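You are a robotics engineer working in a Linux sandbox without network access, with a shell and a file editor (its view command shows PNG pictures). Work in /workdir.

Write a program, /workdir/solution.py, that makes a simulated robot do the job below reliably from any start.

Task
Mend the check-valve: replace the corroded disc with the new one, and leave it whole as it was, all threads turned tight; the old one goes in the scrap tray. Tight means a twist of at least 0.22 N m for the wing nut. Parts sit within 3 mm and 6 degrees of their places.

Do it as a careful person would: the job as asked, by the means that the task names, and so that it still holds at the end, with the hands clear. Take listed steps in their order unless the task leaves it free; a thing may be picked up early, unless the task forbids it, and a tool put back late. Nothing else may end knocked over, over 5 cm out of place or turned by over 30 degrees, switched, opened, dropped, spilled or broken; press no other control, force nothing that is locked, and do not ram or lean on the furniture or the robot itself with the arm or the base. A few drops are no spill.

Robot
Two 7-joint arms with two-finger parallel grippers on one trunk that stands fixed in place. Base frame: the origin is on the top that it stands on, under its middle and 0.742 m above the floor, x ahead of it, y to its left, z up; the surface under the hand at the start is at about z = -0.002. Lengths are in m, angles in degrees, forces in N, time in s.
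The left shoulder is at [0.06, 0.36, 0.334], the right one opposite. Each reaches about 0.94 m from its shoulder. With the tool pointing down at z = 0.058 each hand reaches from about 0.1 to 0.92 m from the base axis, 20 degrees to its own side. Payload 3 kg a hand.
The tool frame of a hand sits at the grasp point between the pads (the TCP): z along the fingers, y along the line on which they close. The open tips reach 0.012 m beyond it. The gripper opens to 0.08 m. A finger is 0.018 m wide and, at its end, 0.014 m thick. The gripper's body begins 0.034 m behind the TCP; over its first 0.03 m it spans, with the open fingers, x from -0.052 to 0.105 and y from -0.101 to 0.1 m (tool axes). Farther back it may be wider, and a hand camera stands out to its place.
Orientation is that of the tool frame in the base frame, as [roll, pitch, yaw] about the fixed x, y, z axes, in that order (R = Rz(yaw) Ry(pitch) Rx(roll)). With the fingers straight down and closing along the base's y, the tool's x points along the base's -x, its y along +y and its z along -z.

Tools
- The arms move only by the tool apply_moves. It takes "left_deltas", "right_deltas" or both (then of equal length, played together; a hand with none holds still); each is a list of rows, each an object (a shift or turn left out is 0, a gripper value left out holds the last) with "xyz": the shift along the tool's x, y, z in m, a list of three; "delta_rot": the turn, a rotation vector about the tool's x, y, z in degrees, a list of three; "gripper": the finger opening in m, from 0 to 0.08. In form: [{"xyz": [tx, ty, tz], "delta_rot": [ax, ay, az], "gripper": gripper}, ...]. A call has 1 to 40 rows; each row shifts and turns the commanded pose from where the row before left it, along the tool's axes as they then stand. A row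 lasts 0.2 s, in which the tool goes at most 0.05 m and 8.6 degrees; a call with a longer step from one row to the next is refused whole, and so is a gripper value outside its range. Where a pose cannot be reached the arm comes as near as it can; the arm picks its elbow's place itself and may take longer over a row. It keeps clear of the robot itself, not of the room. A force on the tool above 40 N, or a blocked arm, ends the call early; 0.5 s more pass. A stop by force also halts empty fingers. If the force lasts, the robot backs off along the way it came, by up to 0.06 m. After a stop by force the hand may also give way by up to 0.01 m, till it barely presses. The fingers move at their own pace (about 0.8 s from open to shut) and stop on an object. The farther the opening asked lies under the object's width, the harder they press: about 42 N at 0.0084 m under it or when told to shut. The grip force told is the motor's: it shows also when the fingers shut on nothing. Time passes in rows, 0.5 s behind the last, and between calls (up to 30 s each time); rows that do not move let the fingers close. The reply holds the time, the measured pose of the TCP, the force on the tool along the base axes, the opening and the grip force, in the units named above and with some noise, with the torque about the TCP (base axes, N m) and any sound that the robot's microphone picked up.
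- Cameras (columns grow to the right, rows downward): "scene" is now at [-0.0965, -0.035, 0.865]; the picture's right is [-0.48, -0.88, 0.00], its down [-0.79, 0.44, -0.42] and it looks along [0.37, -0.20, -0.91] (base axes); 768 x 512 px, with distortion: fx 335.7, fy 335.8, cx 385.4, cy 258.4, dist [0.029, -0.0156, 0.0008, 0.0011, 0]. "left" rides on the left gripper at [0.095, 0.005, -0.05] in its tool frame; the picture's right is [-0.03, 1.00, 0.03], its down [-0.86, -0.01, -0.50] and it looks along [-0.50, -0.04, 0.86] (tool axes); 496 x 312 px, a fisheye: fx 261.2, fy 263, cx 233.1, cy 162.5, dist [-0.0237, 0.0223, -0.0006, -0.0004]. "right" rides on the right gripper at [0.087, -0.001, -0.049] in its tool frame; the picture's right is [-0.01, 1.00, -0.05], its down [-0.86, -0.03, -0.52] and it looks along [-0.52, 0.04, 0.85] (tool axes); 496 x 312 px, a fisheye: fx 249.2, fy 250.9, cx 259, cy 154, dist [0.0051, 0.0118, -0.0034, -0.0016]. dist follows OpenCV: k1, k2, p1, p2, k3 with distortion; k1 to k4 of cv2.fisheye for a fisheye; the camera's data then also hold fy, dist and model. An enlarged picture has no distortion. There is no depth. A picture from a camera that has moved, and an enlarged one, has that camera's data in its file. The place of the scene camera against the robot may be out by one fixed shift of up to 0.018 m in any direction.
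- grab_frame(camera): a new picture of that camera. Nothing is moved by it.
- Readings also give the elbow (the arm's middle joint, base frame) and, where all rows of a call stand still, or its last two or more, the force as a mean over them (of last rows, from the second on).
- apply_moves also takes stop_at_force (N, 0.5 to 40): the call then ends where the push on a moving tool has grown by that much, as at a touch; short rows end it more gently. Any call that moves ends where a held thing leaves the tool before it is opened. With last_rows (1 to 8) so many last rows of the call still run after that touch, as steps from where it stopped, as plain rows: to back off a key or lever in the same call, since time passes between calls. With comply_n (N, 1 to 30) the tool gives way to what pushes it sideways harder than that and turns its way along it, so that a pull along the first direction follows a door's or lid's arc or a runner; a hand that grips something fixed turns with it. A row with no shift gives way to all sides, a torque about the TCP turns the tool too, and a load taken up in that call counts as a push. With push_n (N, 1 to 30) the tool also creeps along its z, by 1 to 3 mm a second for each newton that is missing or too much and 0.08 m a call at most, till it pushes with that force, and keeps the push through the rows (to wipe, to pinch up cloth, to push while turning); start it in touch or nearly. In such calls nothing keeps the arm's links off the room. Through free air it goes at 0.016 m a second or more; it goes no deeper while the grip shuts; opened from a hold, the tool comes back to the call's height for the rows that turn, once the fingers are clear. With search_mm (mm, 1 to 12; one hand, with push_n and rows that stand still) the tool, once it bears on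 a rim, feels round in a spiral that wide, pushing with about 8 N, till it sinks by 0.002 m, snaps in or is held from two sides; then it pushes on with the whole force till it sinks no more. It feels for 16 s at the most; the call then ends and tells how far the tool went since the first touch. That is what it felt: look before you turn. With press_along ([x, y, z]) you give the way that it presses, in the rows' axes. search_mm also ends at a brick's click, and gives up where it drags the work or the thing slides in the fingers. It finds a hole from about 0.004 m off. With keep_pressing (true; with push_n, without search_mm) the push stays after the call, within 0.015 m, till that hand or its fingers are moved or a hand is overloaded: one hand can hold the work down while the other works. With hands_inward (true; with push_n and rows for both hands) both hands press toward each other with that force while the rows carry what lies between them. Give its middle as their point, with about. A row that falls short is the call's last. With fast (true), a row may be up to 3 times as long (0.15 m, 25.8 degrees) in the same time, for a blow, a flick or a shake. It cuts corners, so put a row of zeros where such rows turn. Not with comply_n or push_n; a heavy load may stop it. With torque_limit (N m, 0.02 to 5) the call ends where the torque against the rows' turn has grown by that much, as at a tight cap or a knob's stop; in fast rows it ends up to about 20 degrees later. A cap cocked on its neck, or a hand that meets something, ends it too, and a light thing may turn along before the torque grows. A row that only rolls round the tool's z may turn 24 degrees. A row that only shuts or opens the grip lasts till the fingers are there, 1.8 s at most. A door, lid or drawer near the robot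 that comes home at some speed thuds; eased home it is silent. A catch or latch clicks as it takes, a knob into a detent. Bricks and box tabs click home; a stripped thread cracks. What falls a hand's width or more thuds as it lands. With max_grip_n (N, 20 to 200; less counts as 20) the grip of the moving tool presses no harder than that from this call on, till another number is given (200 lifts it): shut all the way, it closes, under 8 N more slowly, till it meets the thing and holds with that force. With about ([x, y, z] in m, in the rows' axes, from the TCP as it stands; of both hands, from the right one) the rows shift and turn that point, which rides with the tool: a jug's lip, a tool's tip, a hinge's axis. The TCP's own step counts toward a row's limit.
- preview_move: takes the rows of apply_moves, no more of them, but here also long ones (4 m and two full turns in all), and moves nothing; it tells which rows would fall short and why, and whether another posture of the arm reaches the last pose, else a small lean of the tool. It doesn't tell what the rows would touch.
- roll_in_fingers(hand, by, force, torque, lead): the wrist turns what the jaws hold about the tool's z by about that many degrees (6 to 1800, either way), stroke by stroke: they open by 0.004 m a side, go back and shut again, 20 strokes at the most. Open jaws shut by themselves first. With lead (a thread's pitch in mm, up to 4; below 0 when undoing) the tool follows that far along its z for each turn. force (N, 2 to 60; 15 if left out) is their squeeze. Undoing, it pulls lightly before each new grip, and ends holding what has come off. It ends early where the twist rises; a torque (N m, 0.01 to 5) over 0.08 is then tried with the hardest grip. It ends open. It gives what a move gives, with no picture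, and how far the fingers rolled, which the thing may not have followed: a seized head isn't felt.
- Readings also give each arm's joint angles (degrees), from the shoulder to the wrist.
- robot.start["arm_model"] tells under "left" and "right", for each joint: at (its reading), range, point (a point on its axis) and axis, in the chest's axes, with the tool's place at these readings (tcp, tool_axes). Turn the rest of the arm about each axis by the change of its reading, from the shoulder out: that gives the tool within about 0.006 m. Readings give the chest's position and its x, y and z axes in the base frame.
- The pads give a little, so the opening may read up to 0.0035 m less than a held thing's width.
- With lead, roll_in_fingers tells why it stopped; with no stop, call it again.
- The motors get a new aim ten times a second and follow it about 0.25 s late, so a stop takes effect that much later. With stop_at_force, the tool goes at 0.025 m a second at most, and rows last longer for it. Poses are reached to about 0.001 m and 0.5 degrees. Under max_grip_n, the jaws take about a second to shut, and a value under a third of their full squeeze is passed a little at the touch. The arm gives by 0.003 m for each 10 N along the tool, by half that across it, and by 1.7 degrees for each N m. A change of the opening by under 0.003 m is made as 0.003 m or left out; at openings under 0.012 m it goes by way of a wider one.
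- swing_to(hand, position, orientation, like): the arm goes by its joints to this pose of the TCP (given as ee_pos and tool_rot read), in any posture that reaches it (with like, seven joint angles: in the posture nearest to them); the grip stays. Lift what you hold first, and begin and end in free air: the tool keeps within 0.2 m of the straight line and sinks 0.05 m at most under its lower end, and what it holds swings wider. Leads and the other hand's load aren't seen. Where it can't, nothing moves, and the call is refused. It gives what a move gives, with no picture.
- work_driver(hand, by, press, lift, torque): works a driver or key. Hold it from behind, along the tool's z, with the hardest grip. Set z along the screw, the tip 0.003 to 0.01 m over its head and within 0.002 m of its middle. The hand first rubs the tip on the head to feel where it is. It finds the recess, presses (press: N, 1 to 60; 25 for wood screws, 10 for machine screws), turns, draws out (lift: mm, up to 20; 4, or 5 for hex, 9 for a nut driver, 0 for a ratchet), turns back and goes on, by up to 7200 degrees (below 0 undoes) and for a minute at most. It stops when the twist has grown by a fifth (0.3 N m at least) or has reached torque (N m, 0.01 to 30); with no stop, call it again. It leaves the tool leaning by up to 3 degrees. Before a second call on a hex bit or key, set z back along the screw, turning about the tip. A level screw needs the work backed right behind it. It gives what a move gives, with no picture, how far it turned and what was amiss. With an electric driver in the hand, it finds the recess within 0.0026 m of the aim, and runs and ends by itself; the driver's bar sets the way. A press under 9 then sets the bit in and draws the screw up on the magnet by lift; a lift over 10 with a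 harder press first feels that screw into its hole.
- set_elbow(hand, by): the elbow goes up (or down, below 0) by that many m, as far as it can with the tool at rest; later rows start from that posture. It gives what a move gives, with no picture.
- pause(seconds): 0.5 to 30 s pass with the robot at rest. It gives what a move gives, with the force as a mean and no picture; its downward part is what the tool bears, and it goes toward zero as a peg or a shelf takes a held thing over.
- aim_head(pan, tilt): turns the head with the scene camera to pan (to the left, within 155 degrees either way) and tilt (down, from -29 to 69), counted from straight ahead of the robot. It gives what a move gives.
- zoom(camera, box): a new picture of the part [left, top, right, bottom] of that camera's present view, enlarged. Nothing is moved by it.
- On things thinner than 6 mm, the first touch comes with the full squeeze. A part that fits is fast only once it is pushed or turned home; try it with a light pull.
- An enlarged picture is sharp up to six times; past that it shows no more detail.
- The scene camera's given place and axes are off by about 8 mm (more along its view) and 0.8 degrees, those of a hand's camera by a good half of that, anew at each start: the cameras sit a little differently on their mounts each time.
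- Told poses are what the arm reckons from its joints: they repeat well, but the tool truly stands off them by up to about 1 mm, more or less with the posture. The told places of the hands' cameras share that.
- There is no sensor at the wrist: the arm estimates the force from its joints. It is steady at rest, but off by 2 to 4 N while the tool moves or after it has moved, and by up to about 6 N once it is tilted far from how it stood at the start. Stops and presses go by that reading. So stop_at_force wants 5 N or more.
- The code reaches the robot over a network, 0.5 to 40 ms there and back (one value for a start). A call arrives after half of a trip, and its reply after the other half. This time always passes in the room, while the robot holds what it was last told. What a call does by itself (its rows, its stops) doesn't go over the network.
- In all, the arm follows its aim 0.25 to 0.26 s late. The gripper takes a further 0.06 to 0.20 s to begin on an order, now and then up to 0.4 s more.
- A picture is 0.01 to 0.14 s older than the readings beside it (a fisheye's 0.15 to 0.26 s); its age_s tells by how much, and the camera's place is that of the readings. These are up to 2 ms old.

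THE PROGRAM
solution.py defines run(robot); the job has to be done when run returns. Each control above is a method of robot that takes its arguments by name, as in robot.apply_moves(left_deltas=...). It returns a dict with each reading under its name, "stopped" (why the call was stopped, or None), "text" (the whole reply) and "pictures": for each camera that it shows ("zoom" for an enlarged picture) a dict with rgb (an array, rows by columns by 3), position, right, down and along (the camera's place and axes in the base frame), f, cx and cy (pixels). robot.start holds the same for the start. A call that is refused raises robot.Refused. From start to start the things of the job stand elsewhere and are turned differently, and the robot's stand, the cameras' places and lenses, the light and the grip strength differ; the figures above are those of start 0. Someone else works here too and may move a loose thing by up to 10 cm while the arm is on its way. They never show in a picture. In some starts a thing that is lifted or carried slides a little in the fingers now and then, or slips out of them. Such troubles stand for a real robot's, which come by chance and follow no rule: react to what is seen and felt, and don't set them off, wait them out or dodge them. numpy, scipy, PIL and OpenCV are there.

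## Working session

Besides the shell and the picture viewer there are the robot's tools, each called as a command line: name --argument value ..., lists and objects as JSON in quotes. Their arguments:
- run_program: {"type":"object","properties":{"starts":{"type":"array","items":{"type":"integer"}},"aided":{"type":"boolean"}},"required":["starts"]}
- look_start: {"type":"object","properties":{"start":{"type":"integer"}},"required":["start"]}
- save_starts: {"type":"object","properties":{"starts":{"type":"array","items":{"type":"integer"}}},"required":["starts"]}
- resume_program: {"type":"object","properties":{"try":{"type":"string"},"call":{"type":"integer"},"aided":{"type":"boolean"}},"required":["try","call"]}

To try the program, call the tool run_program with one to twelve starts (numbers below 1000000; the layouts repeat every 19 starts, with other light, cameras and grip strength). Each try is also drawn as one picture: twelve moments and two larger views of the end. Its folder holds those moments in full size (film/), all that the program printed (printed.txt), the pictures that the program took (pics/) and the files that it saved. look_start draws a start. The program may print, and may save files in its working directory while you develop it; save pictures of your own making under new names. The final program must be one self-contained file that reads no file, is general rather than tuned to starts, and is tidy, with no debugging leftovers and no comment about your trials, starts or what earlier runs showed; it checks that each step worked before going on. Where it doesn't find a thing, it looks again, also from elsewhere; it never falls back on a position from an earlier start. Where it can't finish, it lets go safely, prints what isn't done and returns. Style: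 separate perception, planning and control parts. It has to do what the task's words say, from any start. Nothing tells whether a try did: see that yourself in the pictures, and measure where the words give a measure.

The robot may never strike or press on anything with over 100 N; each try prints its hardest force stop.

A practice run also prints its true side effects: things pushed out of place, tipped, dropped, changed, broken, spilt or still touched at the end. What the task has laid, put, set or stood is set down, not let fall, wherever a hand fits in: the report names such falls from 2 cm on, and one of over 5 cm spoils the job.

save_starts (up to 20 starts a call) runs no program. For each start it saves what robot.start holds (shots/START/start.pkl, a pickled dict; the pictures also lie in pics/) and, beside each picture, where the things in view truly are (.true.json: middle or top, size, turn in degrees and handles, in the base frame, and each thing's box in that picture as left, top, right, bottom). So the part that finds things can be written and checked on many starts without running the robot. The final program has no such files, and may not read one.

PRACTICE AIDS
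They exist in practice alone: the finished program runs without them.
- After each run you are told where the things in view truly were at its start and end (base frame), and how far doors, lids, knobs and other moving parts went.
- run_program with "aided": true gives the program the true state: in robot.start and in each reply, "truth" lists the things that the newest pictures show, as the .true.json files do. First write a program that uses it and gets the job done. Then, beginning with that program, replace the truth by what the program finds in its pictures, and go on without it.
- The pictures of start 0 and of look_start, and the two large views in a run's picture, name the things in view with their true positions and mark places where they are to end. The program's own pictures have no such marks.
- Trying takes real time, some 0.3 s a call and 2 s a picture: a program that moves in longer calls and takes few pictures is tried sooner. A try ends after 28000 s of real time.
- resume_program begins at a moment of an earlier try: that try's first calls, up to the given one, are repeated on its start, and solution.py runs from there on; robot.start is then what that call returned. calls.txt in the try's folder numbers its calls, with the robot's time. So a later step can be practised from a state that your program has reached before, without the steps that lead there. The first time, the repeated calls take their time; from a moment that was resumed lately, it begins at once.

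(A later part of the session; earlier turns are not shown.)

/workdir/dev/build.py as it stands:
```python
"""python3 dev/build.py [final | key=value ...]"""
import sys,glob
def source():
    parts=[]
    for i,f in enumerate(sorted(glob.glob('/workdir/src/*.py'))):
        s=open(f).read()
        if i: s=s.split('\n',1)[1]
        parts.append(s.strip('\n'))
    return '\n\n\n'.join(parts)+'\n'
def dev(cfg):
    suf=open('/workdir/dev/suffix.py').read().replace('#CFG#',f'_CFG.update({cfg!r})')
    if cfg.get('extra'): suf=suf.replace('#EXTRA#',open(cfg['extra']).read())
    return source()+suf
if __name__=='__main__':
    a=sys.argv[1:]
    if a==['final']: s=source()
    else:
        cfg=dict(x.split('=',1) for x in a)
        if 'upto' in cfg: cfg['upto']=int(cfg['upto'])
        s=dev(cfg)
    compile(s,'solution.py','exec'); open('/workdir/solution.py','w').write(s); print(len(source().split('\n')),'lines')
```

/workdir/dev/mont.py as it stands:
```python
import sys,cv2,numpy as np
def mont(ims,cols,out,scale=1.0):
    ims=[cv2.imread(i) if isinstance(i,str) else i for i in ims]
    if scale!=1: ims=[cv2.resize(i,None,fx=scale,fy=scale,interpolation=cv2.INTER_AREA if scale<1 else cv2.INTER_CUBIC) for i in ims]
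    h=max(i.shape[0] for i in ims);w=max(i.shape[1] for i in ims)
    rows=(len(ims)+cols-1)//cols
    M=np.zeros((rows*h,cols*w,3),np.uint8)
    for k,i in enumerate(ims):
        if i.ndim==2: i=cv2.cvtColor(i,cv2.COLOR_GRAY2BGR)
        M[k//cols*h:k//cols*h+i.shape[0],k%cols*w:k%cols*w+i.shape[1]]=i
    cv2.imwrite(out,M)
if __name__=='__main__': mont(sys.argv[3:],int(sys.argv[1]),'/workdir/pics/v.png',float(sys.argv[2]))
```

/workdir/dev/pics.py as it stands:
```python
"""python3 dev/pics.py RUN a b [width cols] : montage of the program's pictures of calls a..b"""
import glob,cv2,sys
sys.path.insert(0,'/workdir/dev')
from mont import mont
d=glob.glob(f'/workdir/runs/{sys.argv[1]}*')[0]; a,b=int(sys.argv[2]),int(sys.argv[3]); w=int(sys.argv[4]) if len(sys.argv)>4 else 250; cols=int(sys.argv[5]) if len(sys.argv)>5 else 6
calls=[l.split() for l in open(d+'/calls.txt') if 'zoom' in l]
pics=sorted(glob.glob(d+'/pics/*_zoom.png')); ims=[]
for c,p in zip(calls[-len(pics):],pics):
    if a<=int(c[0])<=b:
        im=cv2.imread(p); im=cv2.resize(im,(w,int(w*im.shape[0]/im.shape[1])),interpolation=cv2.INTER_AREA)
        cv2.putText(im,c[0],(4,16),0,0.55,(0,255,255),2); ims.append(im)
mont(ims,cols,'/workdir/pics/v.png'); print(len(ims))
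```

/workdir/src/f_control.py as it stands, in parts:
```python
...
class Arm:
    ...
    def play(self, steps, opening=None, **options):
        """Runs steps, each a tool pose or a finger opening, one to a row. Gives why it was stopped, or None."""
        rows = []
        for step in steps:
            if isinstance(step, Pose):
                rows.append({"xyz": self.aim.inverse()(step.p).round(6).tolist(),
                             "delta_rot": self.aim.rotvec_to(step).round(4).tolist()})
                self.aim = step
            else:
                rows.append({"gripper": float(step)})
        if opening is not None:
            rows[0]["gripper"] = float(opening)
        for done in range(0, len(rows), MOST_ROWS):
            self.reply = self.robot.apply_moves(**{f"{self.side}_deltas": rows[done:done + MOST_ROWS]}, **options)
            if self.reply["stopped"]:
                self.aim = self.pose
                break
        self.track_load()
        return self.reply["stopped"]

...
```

View /workdir/pics/v.png

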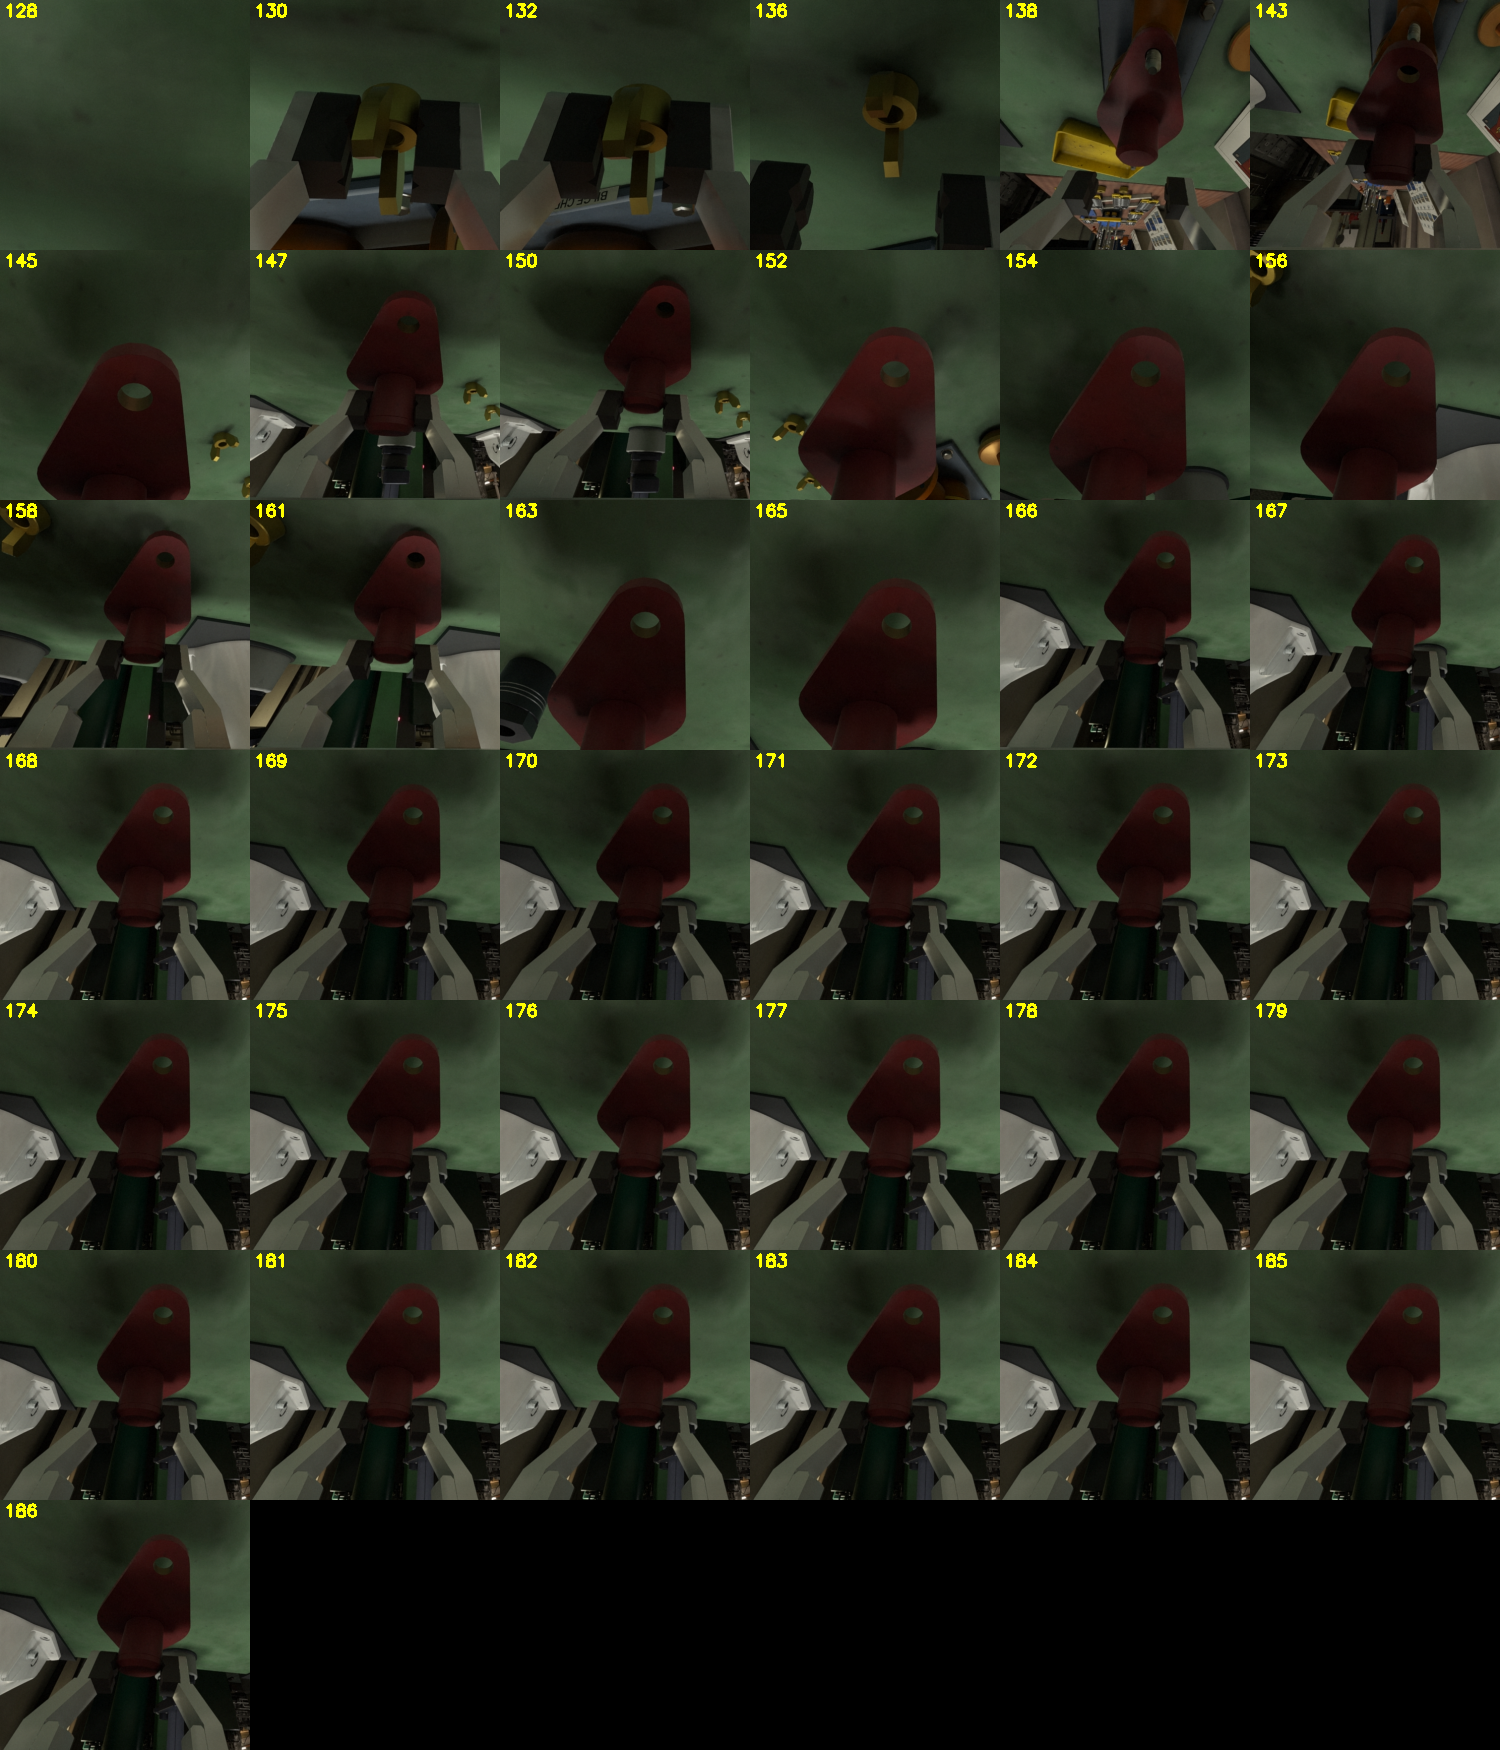

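```bash
cd /workdir && sed -n 195,300p runs/076_start89/calls.txt | sed 's/apply_moves/m/; s/ s / /' | tr '\n' ';'; python3 dev/pics.py 076_start89 205 340 214 7
```

```text
195 437.4 m;196 437.4 zoom;197 442.0 m;198 442.0 zoom;199 444.3 m;200 446.2 m;201 447.2 m;202 448.7 m;203 448.8 zoom;204 450.9 m;205 452.2 m;206 456.1 m;207 456.1 zoom;208 457.6 set_elbow;209 460.7 m;210 460.8 zoom;211 465.8 m;212 465.8 zoom;213 473.5 m;214 473.6 zoom;215 473.6 zoom;216 477.0 m;217 477.0 zoom;218 482.1 m;219 482.1 zoom;220 482.1 zoom;221 495.2 m;222 495.3 zoom;223 497.7 m;224 499.7 m;225 500.6 m;226 502.2 m;227 502.2 zoom;228 505.1 m;229 505.2 zoom;230 507.4 m;231 507.4 zoom;232 511.3 m;233 512.6 m;234 514.4 m;235 514.4 zoom;236 517.5 m;237 517.5 zoom;238 520.0 m;239 521.7 m;240 522.7 m;241 524.2 m;242 524.3 zoom;243 527.2 m;244 527.2 zoom;245 529.4 m;246 529.4 zoom;247 533.6 m;248 534.8 m;249 536.5 m;250 536.6 zoom;251 539.6 m;252 539.7 zoom;253 542.1 m;254 543.9 m;255 544.9 m;256 546.5 m;257 546.5 zoom;258 549.4 m;259 550.7 m;260 554.9 m;261 554.9 zoom;262 559.2 m;263 559.2 zoom;264 562.4 m;265 562.5 zoom;266 569.9 m;267 569.9 zoom;268 573.3 m;269 573.4 zoom;270 573.4 zoom;271 577.4 m;272 577.5 zoom;273 577.5 zoom;274 590.4 m;275 590.5 zoom;276 592.9 m;277 594.9 m;278 595.8 m;279 597.4 m;280 597.4 zoom;281 600.2 m;282 600.3 zoom;283 602.5 m;284 602.5 zoom;285 606.4 m;286 607.7 m;287 609.5 m;288 609.5 zoom;289 612.5 m;290 612.6 zoom;291 615.0 m;292 617.2 m;293 618.1 m;294 619.7 m;295 619.7 zoom;296 622.5 m;297 622.6 zoom;298 624.8 m;299 624.8 zoom;300 628.7 m;52
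```

View /workdir/pics/v.png

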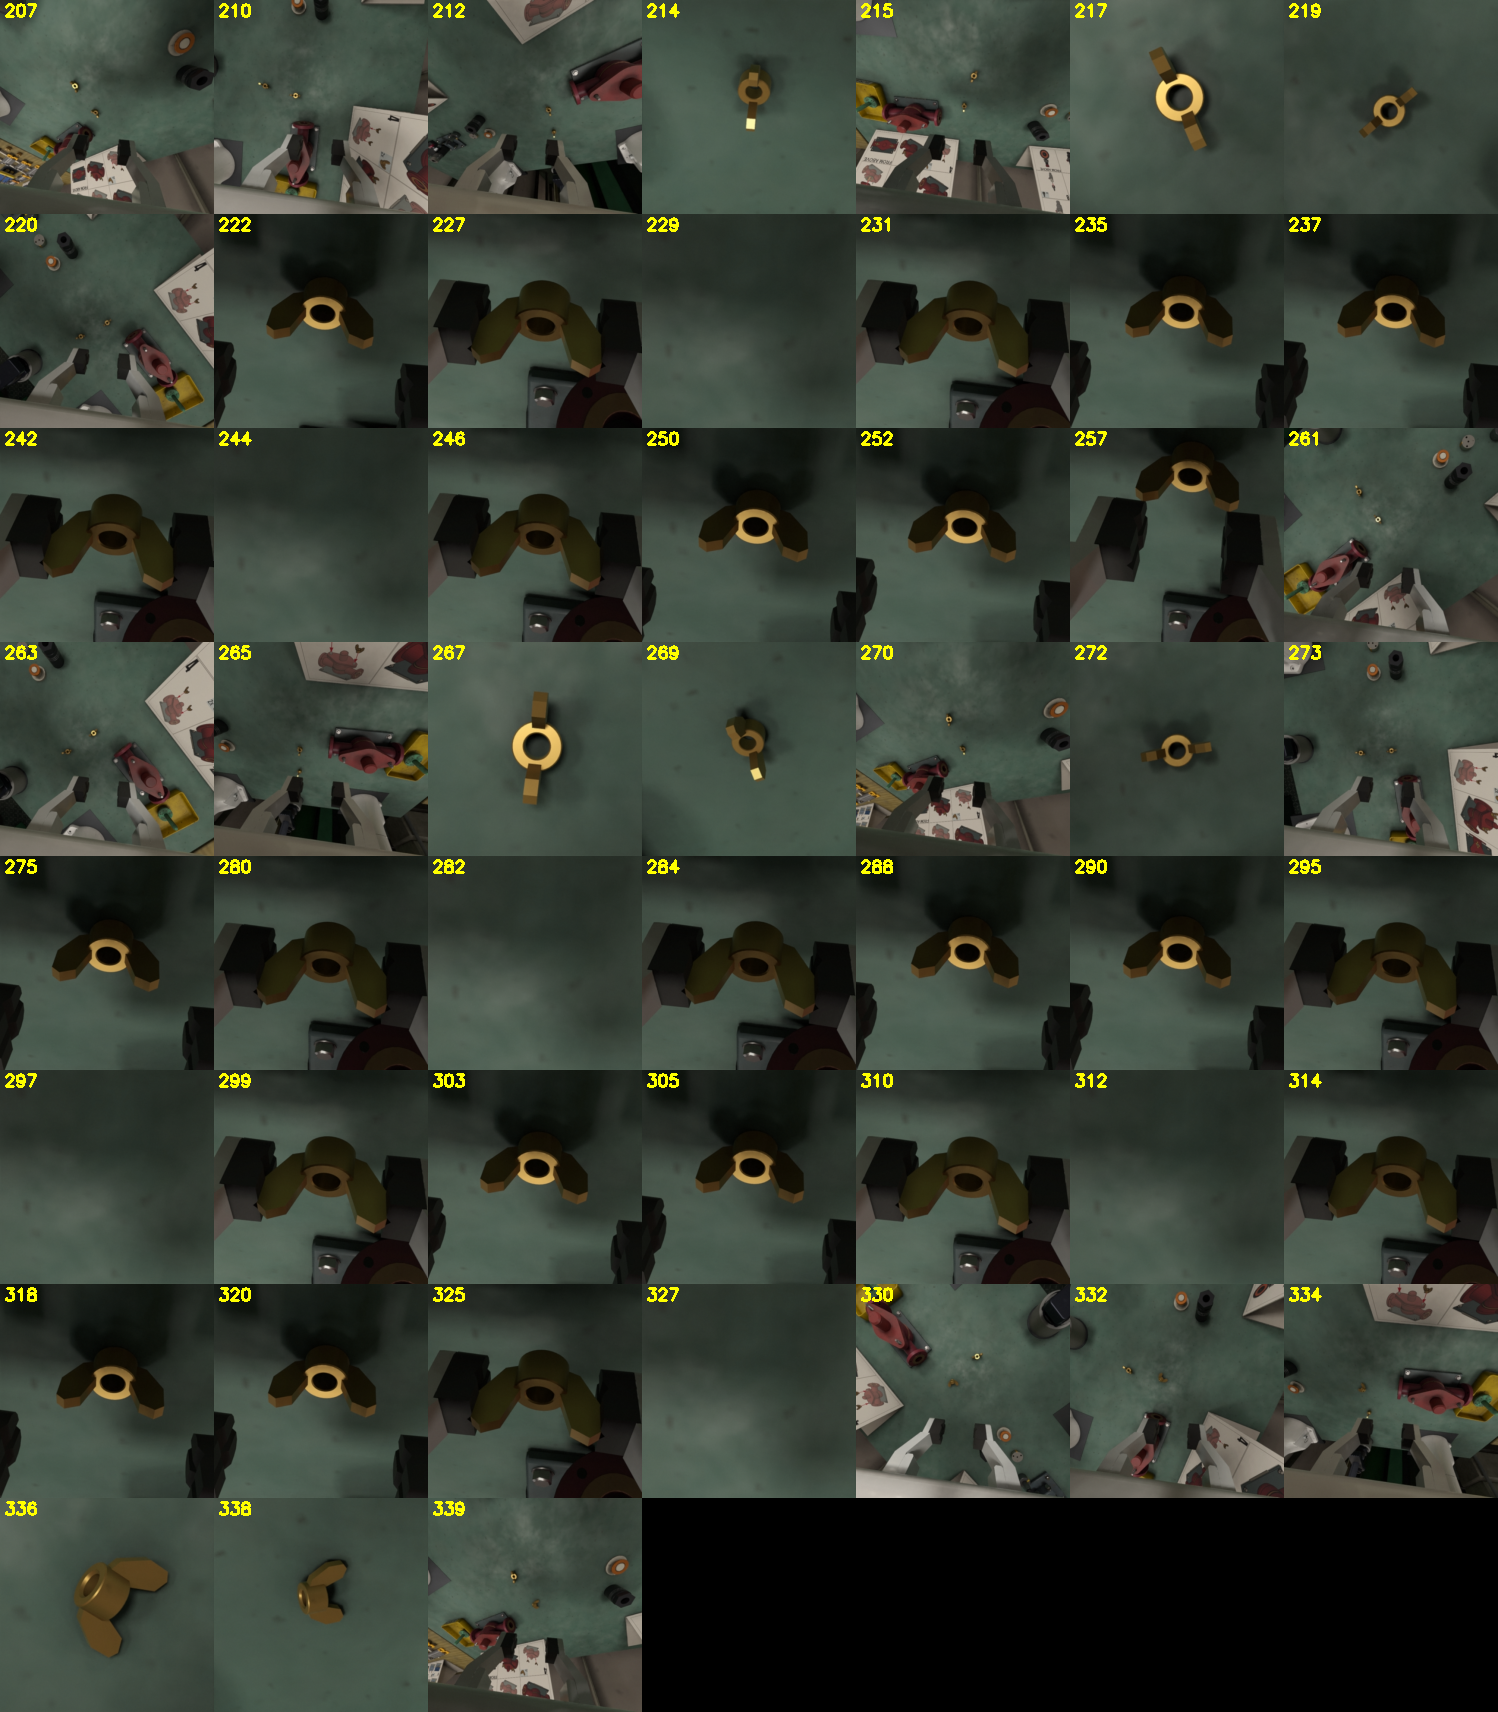

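```bash
cd /workdir && python3 dev/pics.py 076_start89 76 204 166 9; python3 dev/build.py stop=screw_on last=260
```

```text
30
1850 lines
```

View /workdir/pics/v.png

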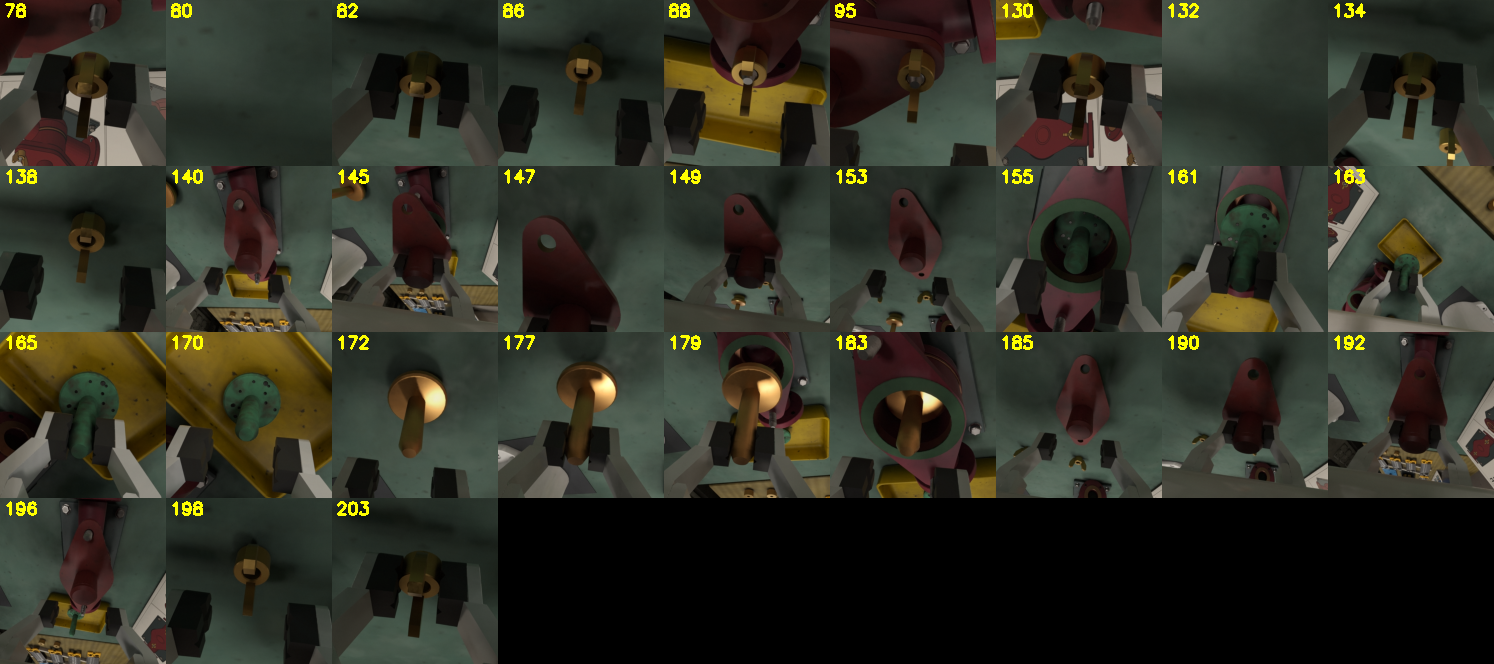

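run_program --starts '[89]' --aided true

```text
start 89: the program ran to its end; ended at 558 s after 234 calls; force stops 0; side effects: none; picture: runs/077_start89/film.png
truly, at the start (base frame, m): new disc middle [0.244, -0.171, 0.035], turned -103.0 degrees; valve bonnet middle [0.386, -0.251, 0.09], turned -90.0 degrees; wing nut middle [0.386, -0.194, 0.091], turned -90.0 degrees; wing nut middle [0.386, -0.307, 0.091], turned -90.0 degrees; scrap tray top [0.365, -0.427, 0.003], turned -96.0 degrees; valve leaflet middle [0.633, -0.291, 0.129], turned -91.0 degrees; scrap tray middle [0.365, -0.427, 0.014], turned -96.0 degrees; clamping nut middle [0.282, -0.665, 0.007], turned -67.0 degrees; cap nut middle [0.403, 0.201, 0.029], turned -84.0 degrees; clamping nut middle [0.219, -0.658, 0.007], turned -81.0 degrees
truly, at the end (base frame, m): valve bonnet middle [0.386, -0.25, 0.09], turned -90.0 degrees; wing nut middle [0.386, -0.194, 0.091], turned 164.0 degrees; wing nut middle [0.256, -0.06, 0.011], turned 114.0 degrees; corroded disc middle [0.362, -0.43, 0.039], turned 104.0 degrees; scrap tray top [0.365, -0.427, 0.003], turned -96.0 degrees; valve leaflet middle [0.633, -0.291, 0.129], turned -91.0 degrees; scrap tray middle [0.365, -0.427, 0.014], turned -96.0 degrees; cap nut middle [0.403, 0.201, 0.029], turned -84.0 degrees; copper ring middle [0.327, 0.213, 0.019], turned -127.0 degrees; ring peg middle [0.327, 0.213, 0.011], turned -127.0 degrees
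stop: asked
calls 235 clock 558 real 582 cpu 28
```

```bash
cd /workdir && sed -n 336,400p runs/076_start89/calls.txt | sed 's/apply_moves/m/; s/ s / /' | tr '\n' ';'; python3 dev/pics.py 076_start89 336 400 214 7; cat dev/slips.py | head -30; for s in 80 86 87 88; do d=$(ls -d runs/0*_start$s | tail -1); echo $d $(grep -c swing $d/calls.txt); done
```

```text
336 691.5 zoom;337 694.9 m;338 694.9 zoom;339 695.0 zoom;340 699.0 m;341 699.0 zoom;342 699.1 zoom;343 716.6 m;344 717.5 swing_to;345 719.7 swing_to;346 724.4 swing_to;347 732.7 m;348 732.7 zoom;349 736.9 m;350 737.0 zoom;351 737.0 zoom;352 742.0 m;353 742.0 zoom;354 747.1 m;355 747.1 zoom;356 747.1 zoom;357 750.5 m;358 750.6 zoom;359 757.3 m;360 757.3 zoom;361 759.5 m;362 761.3 m;363 762.2 m;364 763.8 m;365 763.8 zoom;366 770.1 m;367 770.1 zoom;368 773.5 set_elbow;369 776.0 m;370 777.4 m;371 782.9 m;372 782.9 zoom;373 791.6 m;374 793.2 m;375 793.2 zoom;376 796.4 m;377 796.4 zoom;378 803.6 m;379 803.7 zoom;380 803.7 zoom;381 805.1 set_elbow;382 808.7 m;383 808.8 zoom;384 816.2 m;385 817.6 swing_to;386 823.6 m;387 823.6 zoom;388 843.1 m;389 843.2 zoom;390 845.4 m;391 848.0 m;392 848.9 m;393 850.2 m;394 851.8 m;395 853.3 set_elbow;396 861.9 m;397 862.7 m;398 863.6 swing_to;399 867.5 swing_to;23
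import pickle,glob,sys,numpy as np
np.set_printoptions(precision=3,suppress=True)
for pat in sys.argv[1:]:
  for d in sorted(glob.glob(f'/workdir/runs/{pat}*')):
    try: L=pickle.load(open(d+'/log.pkl','rb'))
    except Exception: continue
    for i,(n,k,r) in enumerate(L):
        if r.get('stopped') and 'left the tool' in r['stopped']:
            side='left' if 'left_deltas' in k else 'right'
            j=max(j for j in range(i) if L[j][0]=='apply_moves' and any(x.get('gripper')==0 for x in L[j][1].get(side+'_deltas',[])))
            p=[x for x in L[:i] if x[0]=='apply_moves'][-1][2]
            print(d[-11:],i,r['stopped'][:18],'of',len(k[side+'_deltas']),'w',p[side+'_gripper_width'],'grasp at',np.array(L[j][2][side+'_ee_pos']),'call from',np.array(p[side+'_ee_pos']),'to',np.array(r[side+'_ee_pos']),f"dt {r['clock']-L[j][2]['clock']:.1f}")
runs/064_start80 22
runs/076_start86 16
runs/076_start87 16
runs/076_start88 16
```

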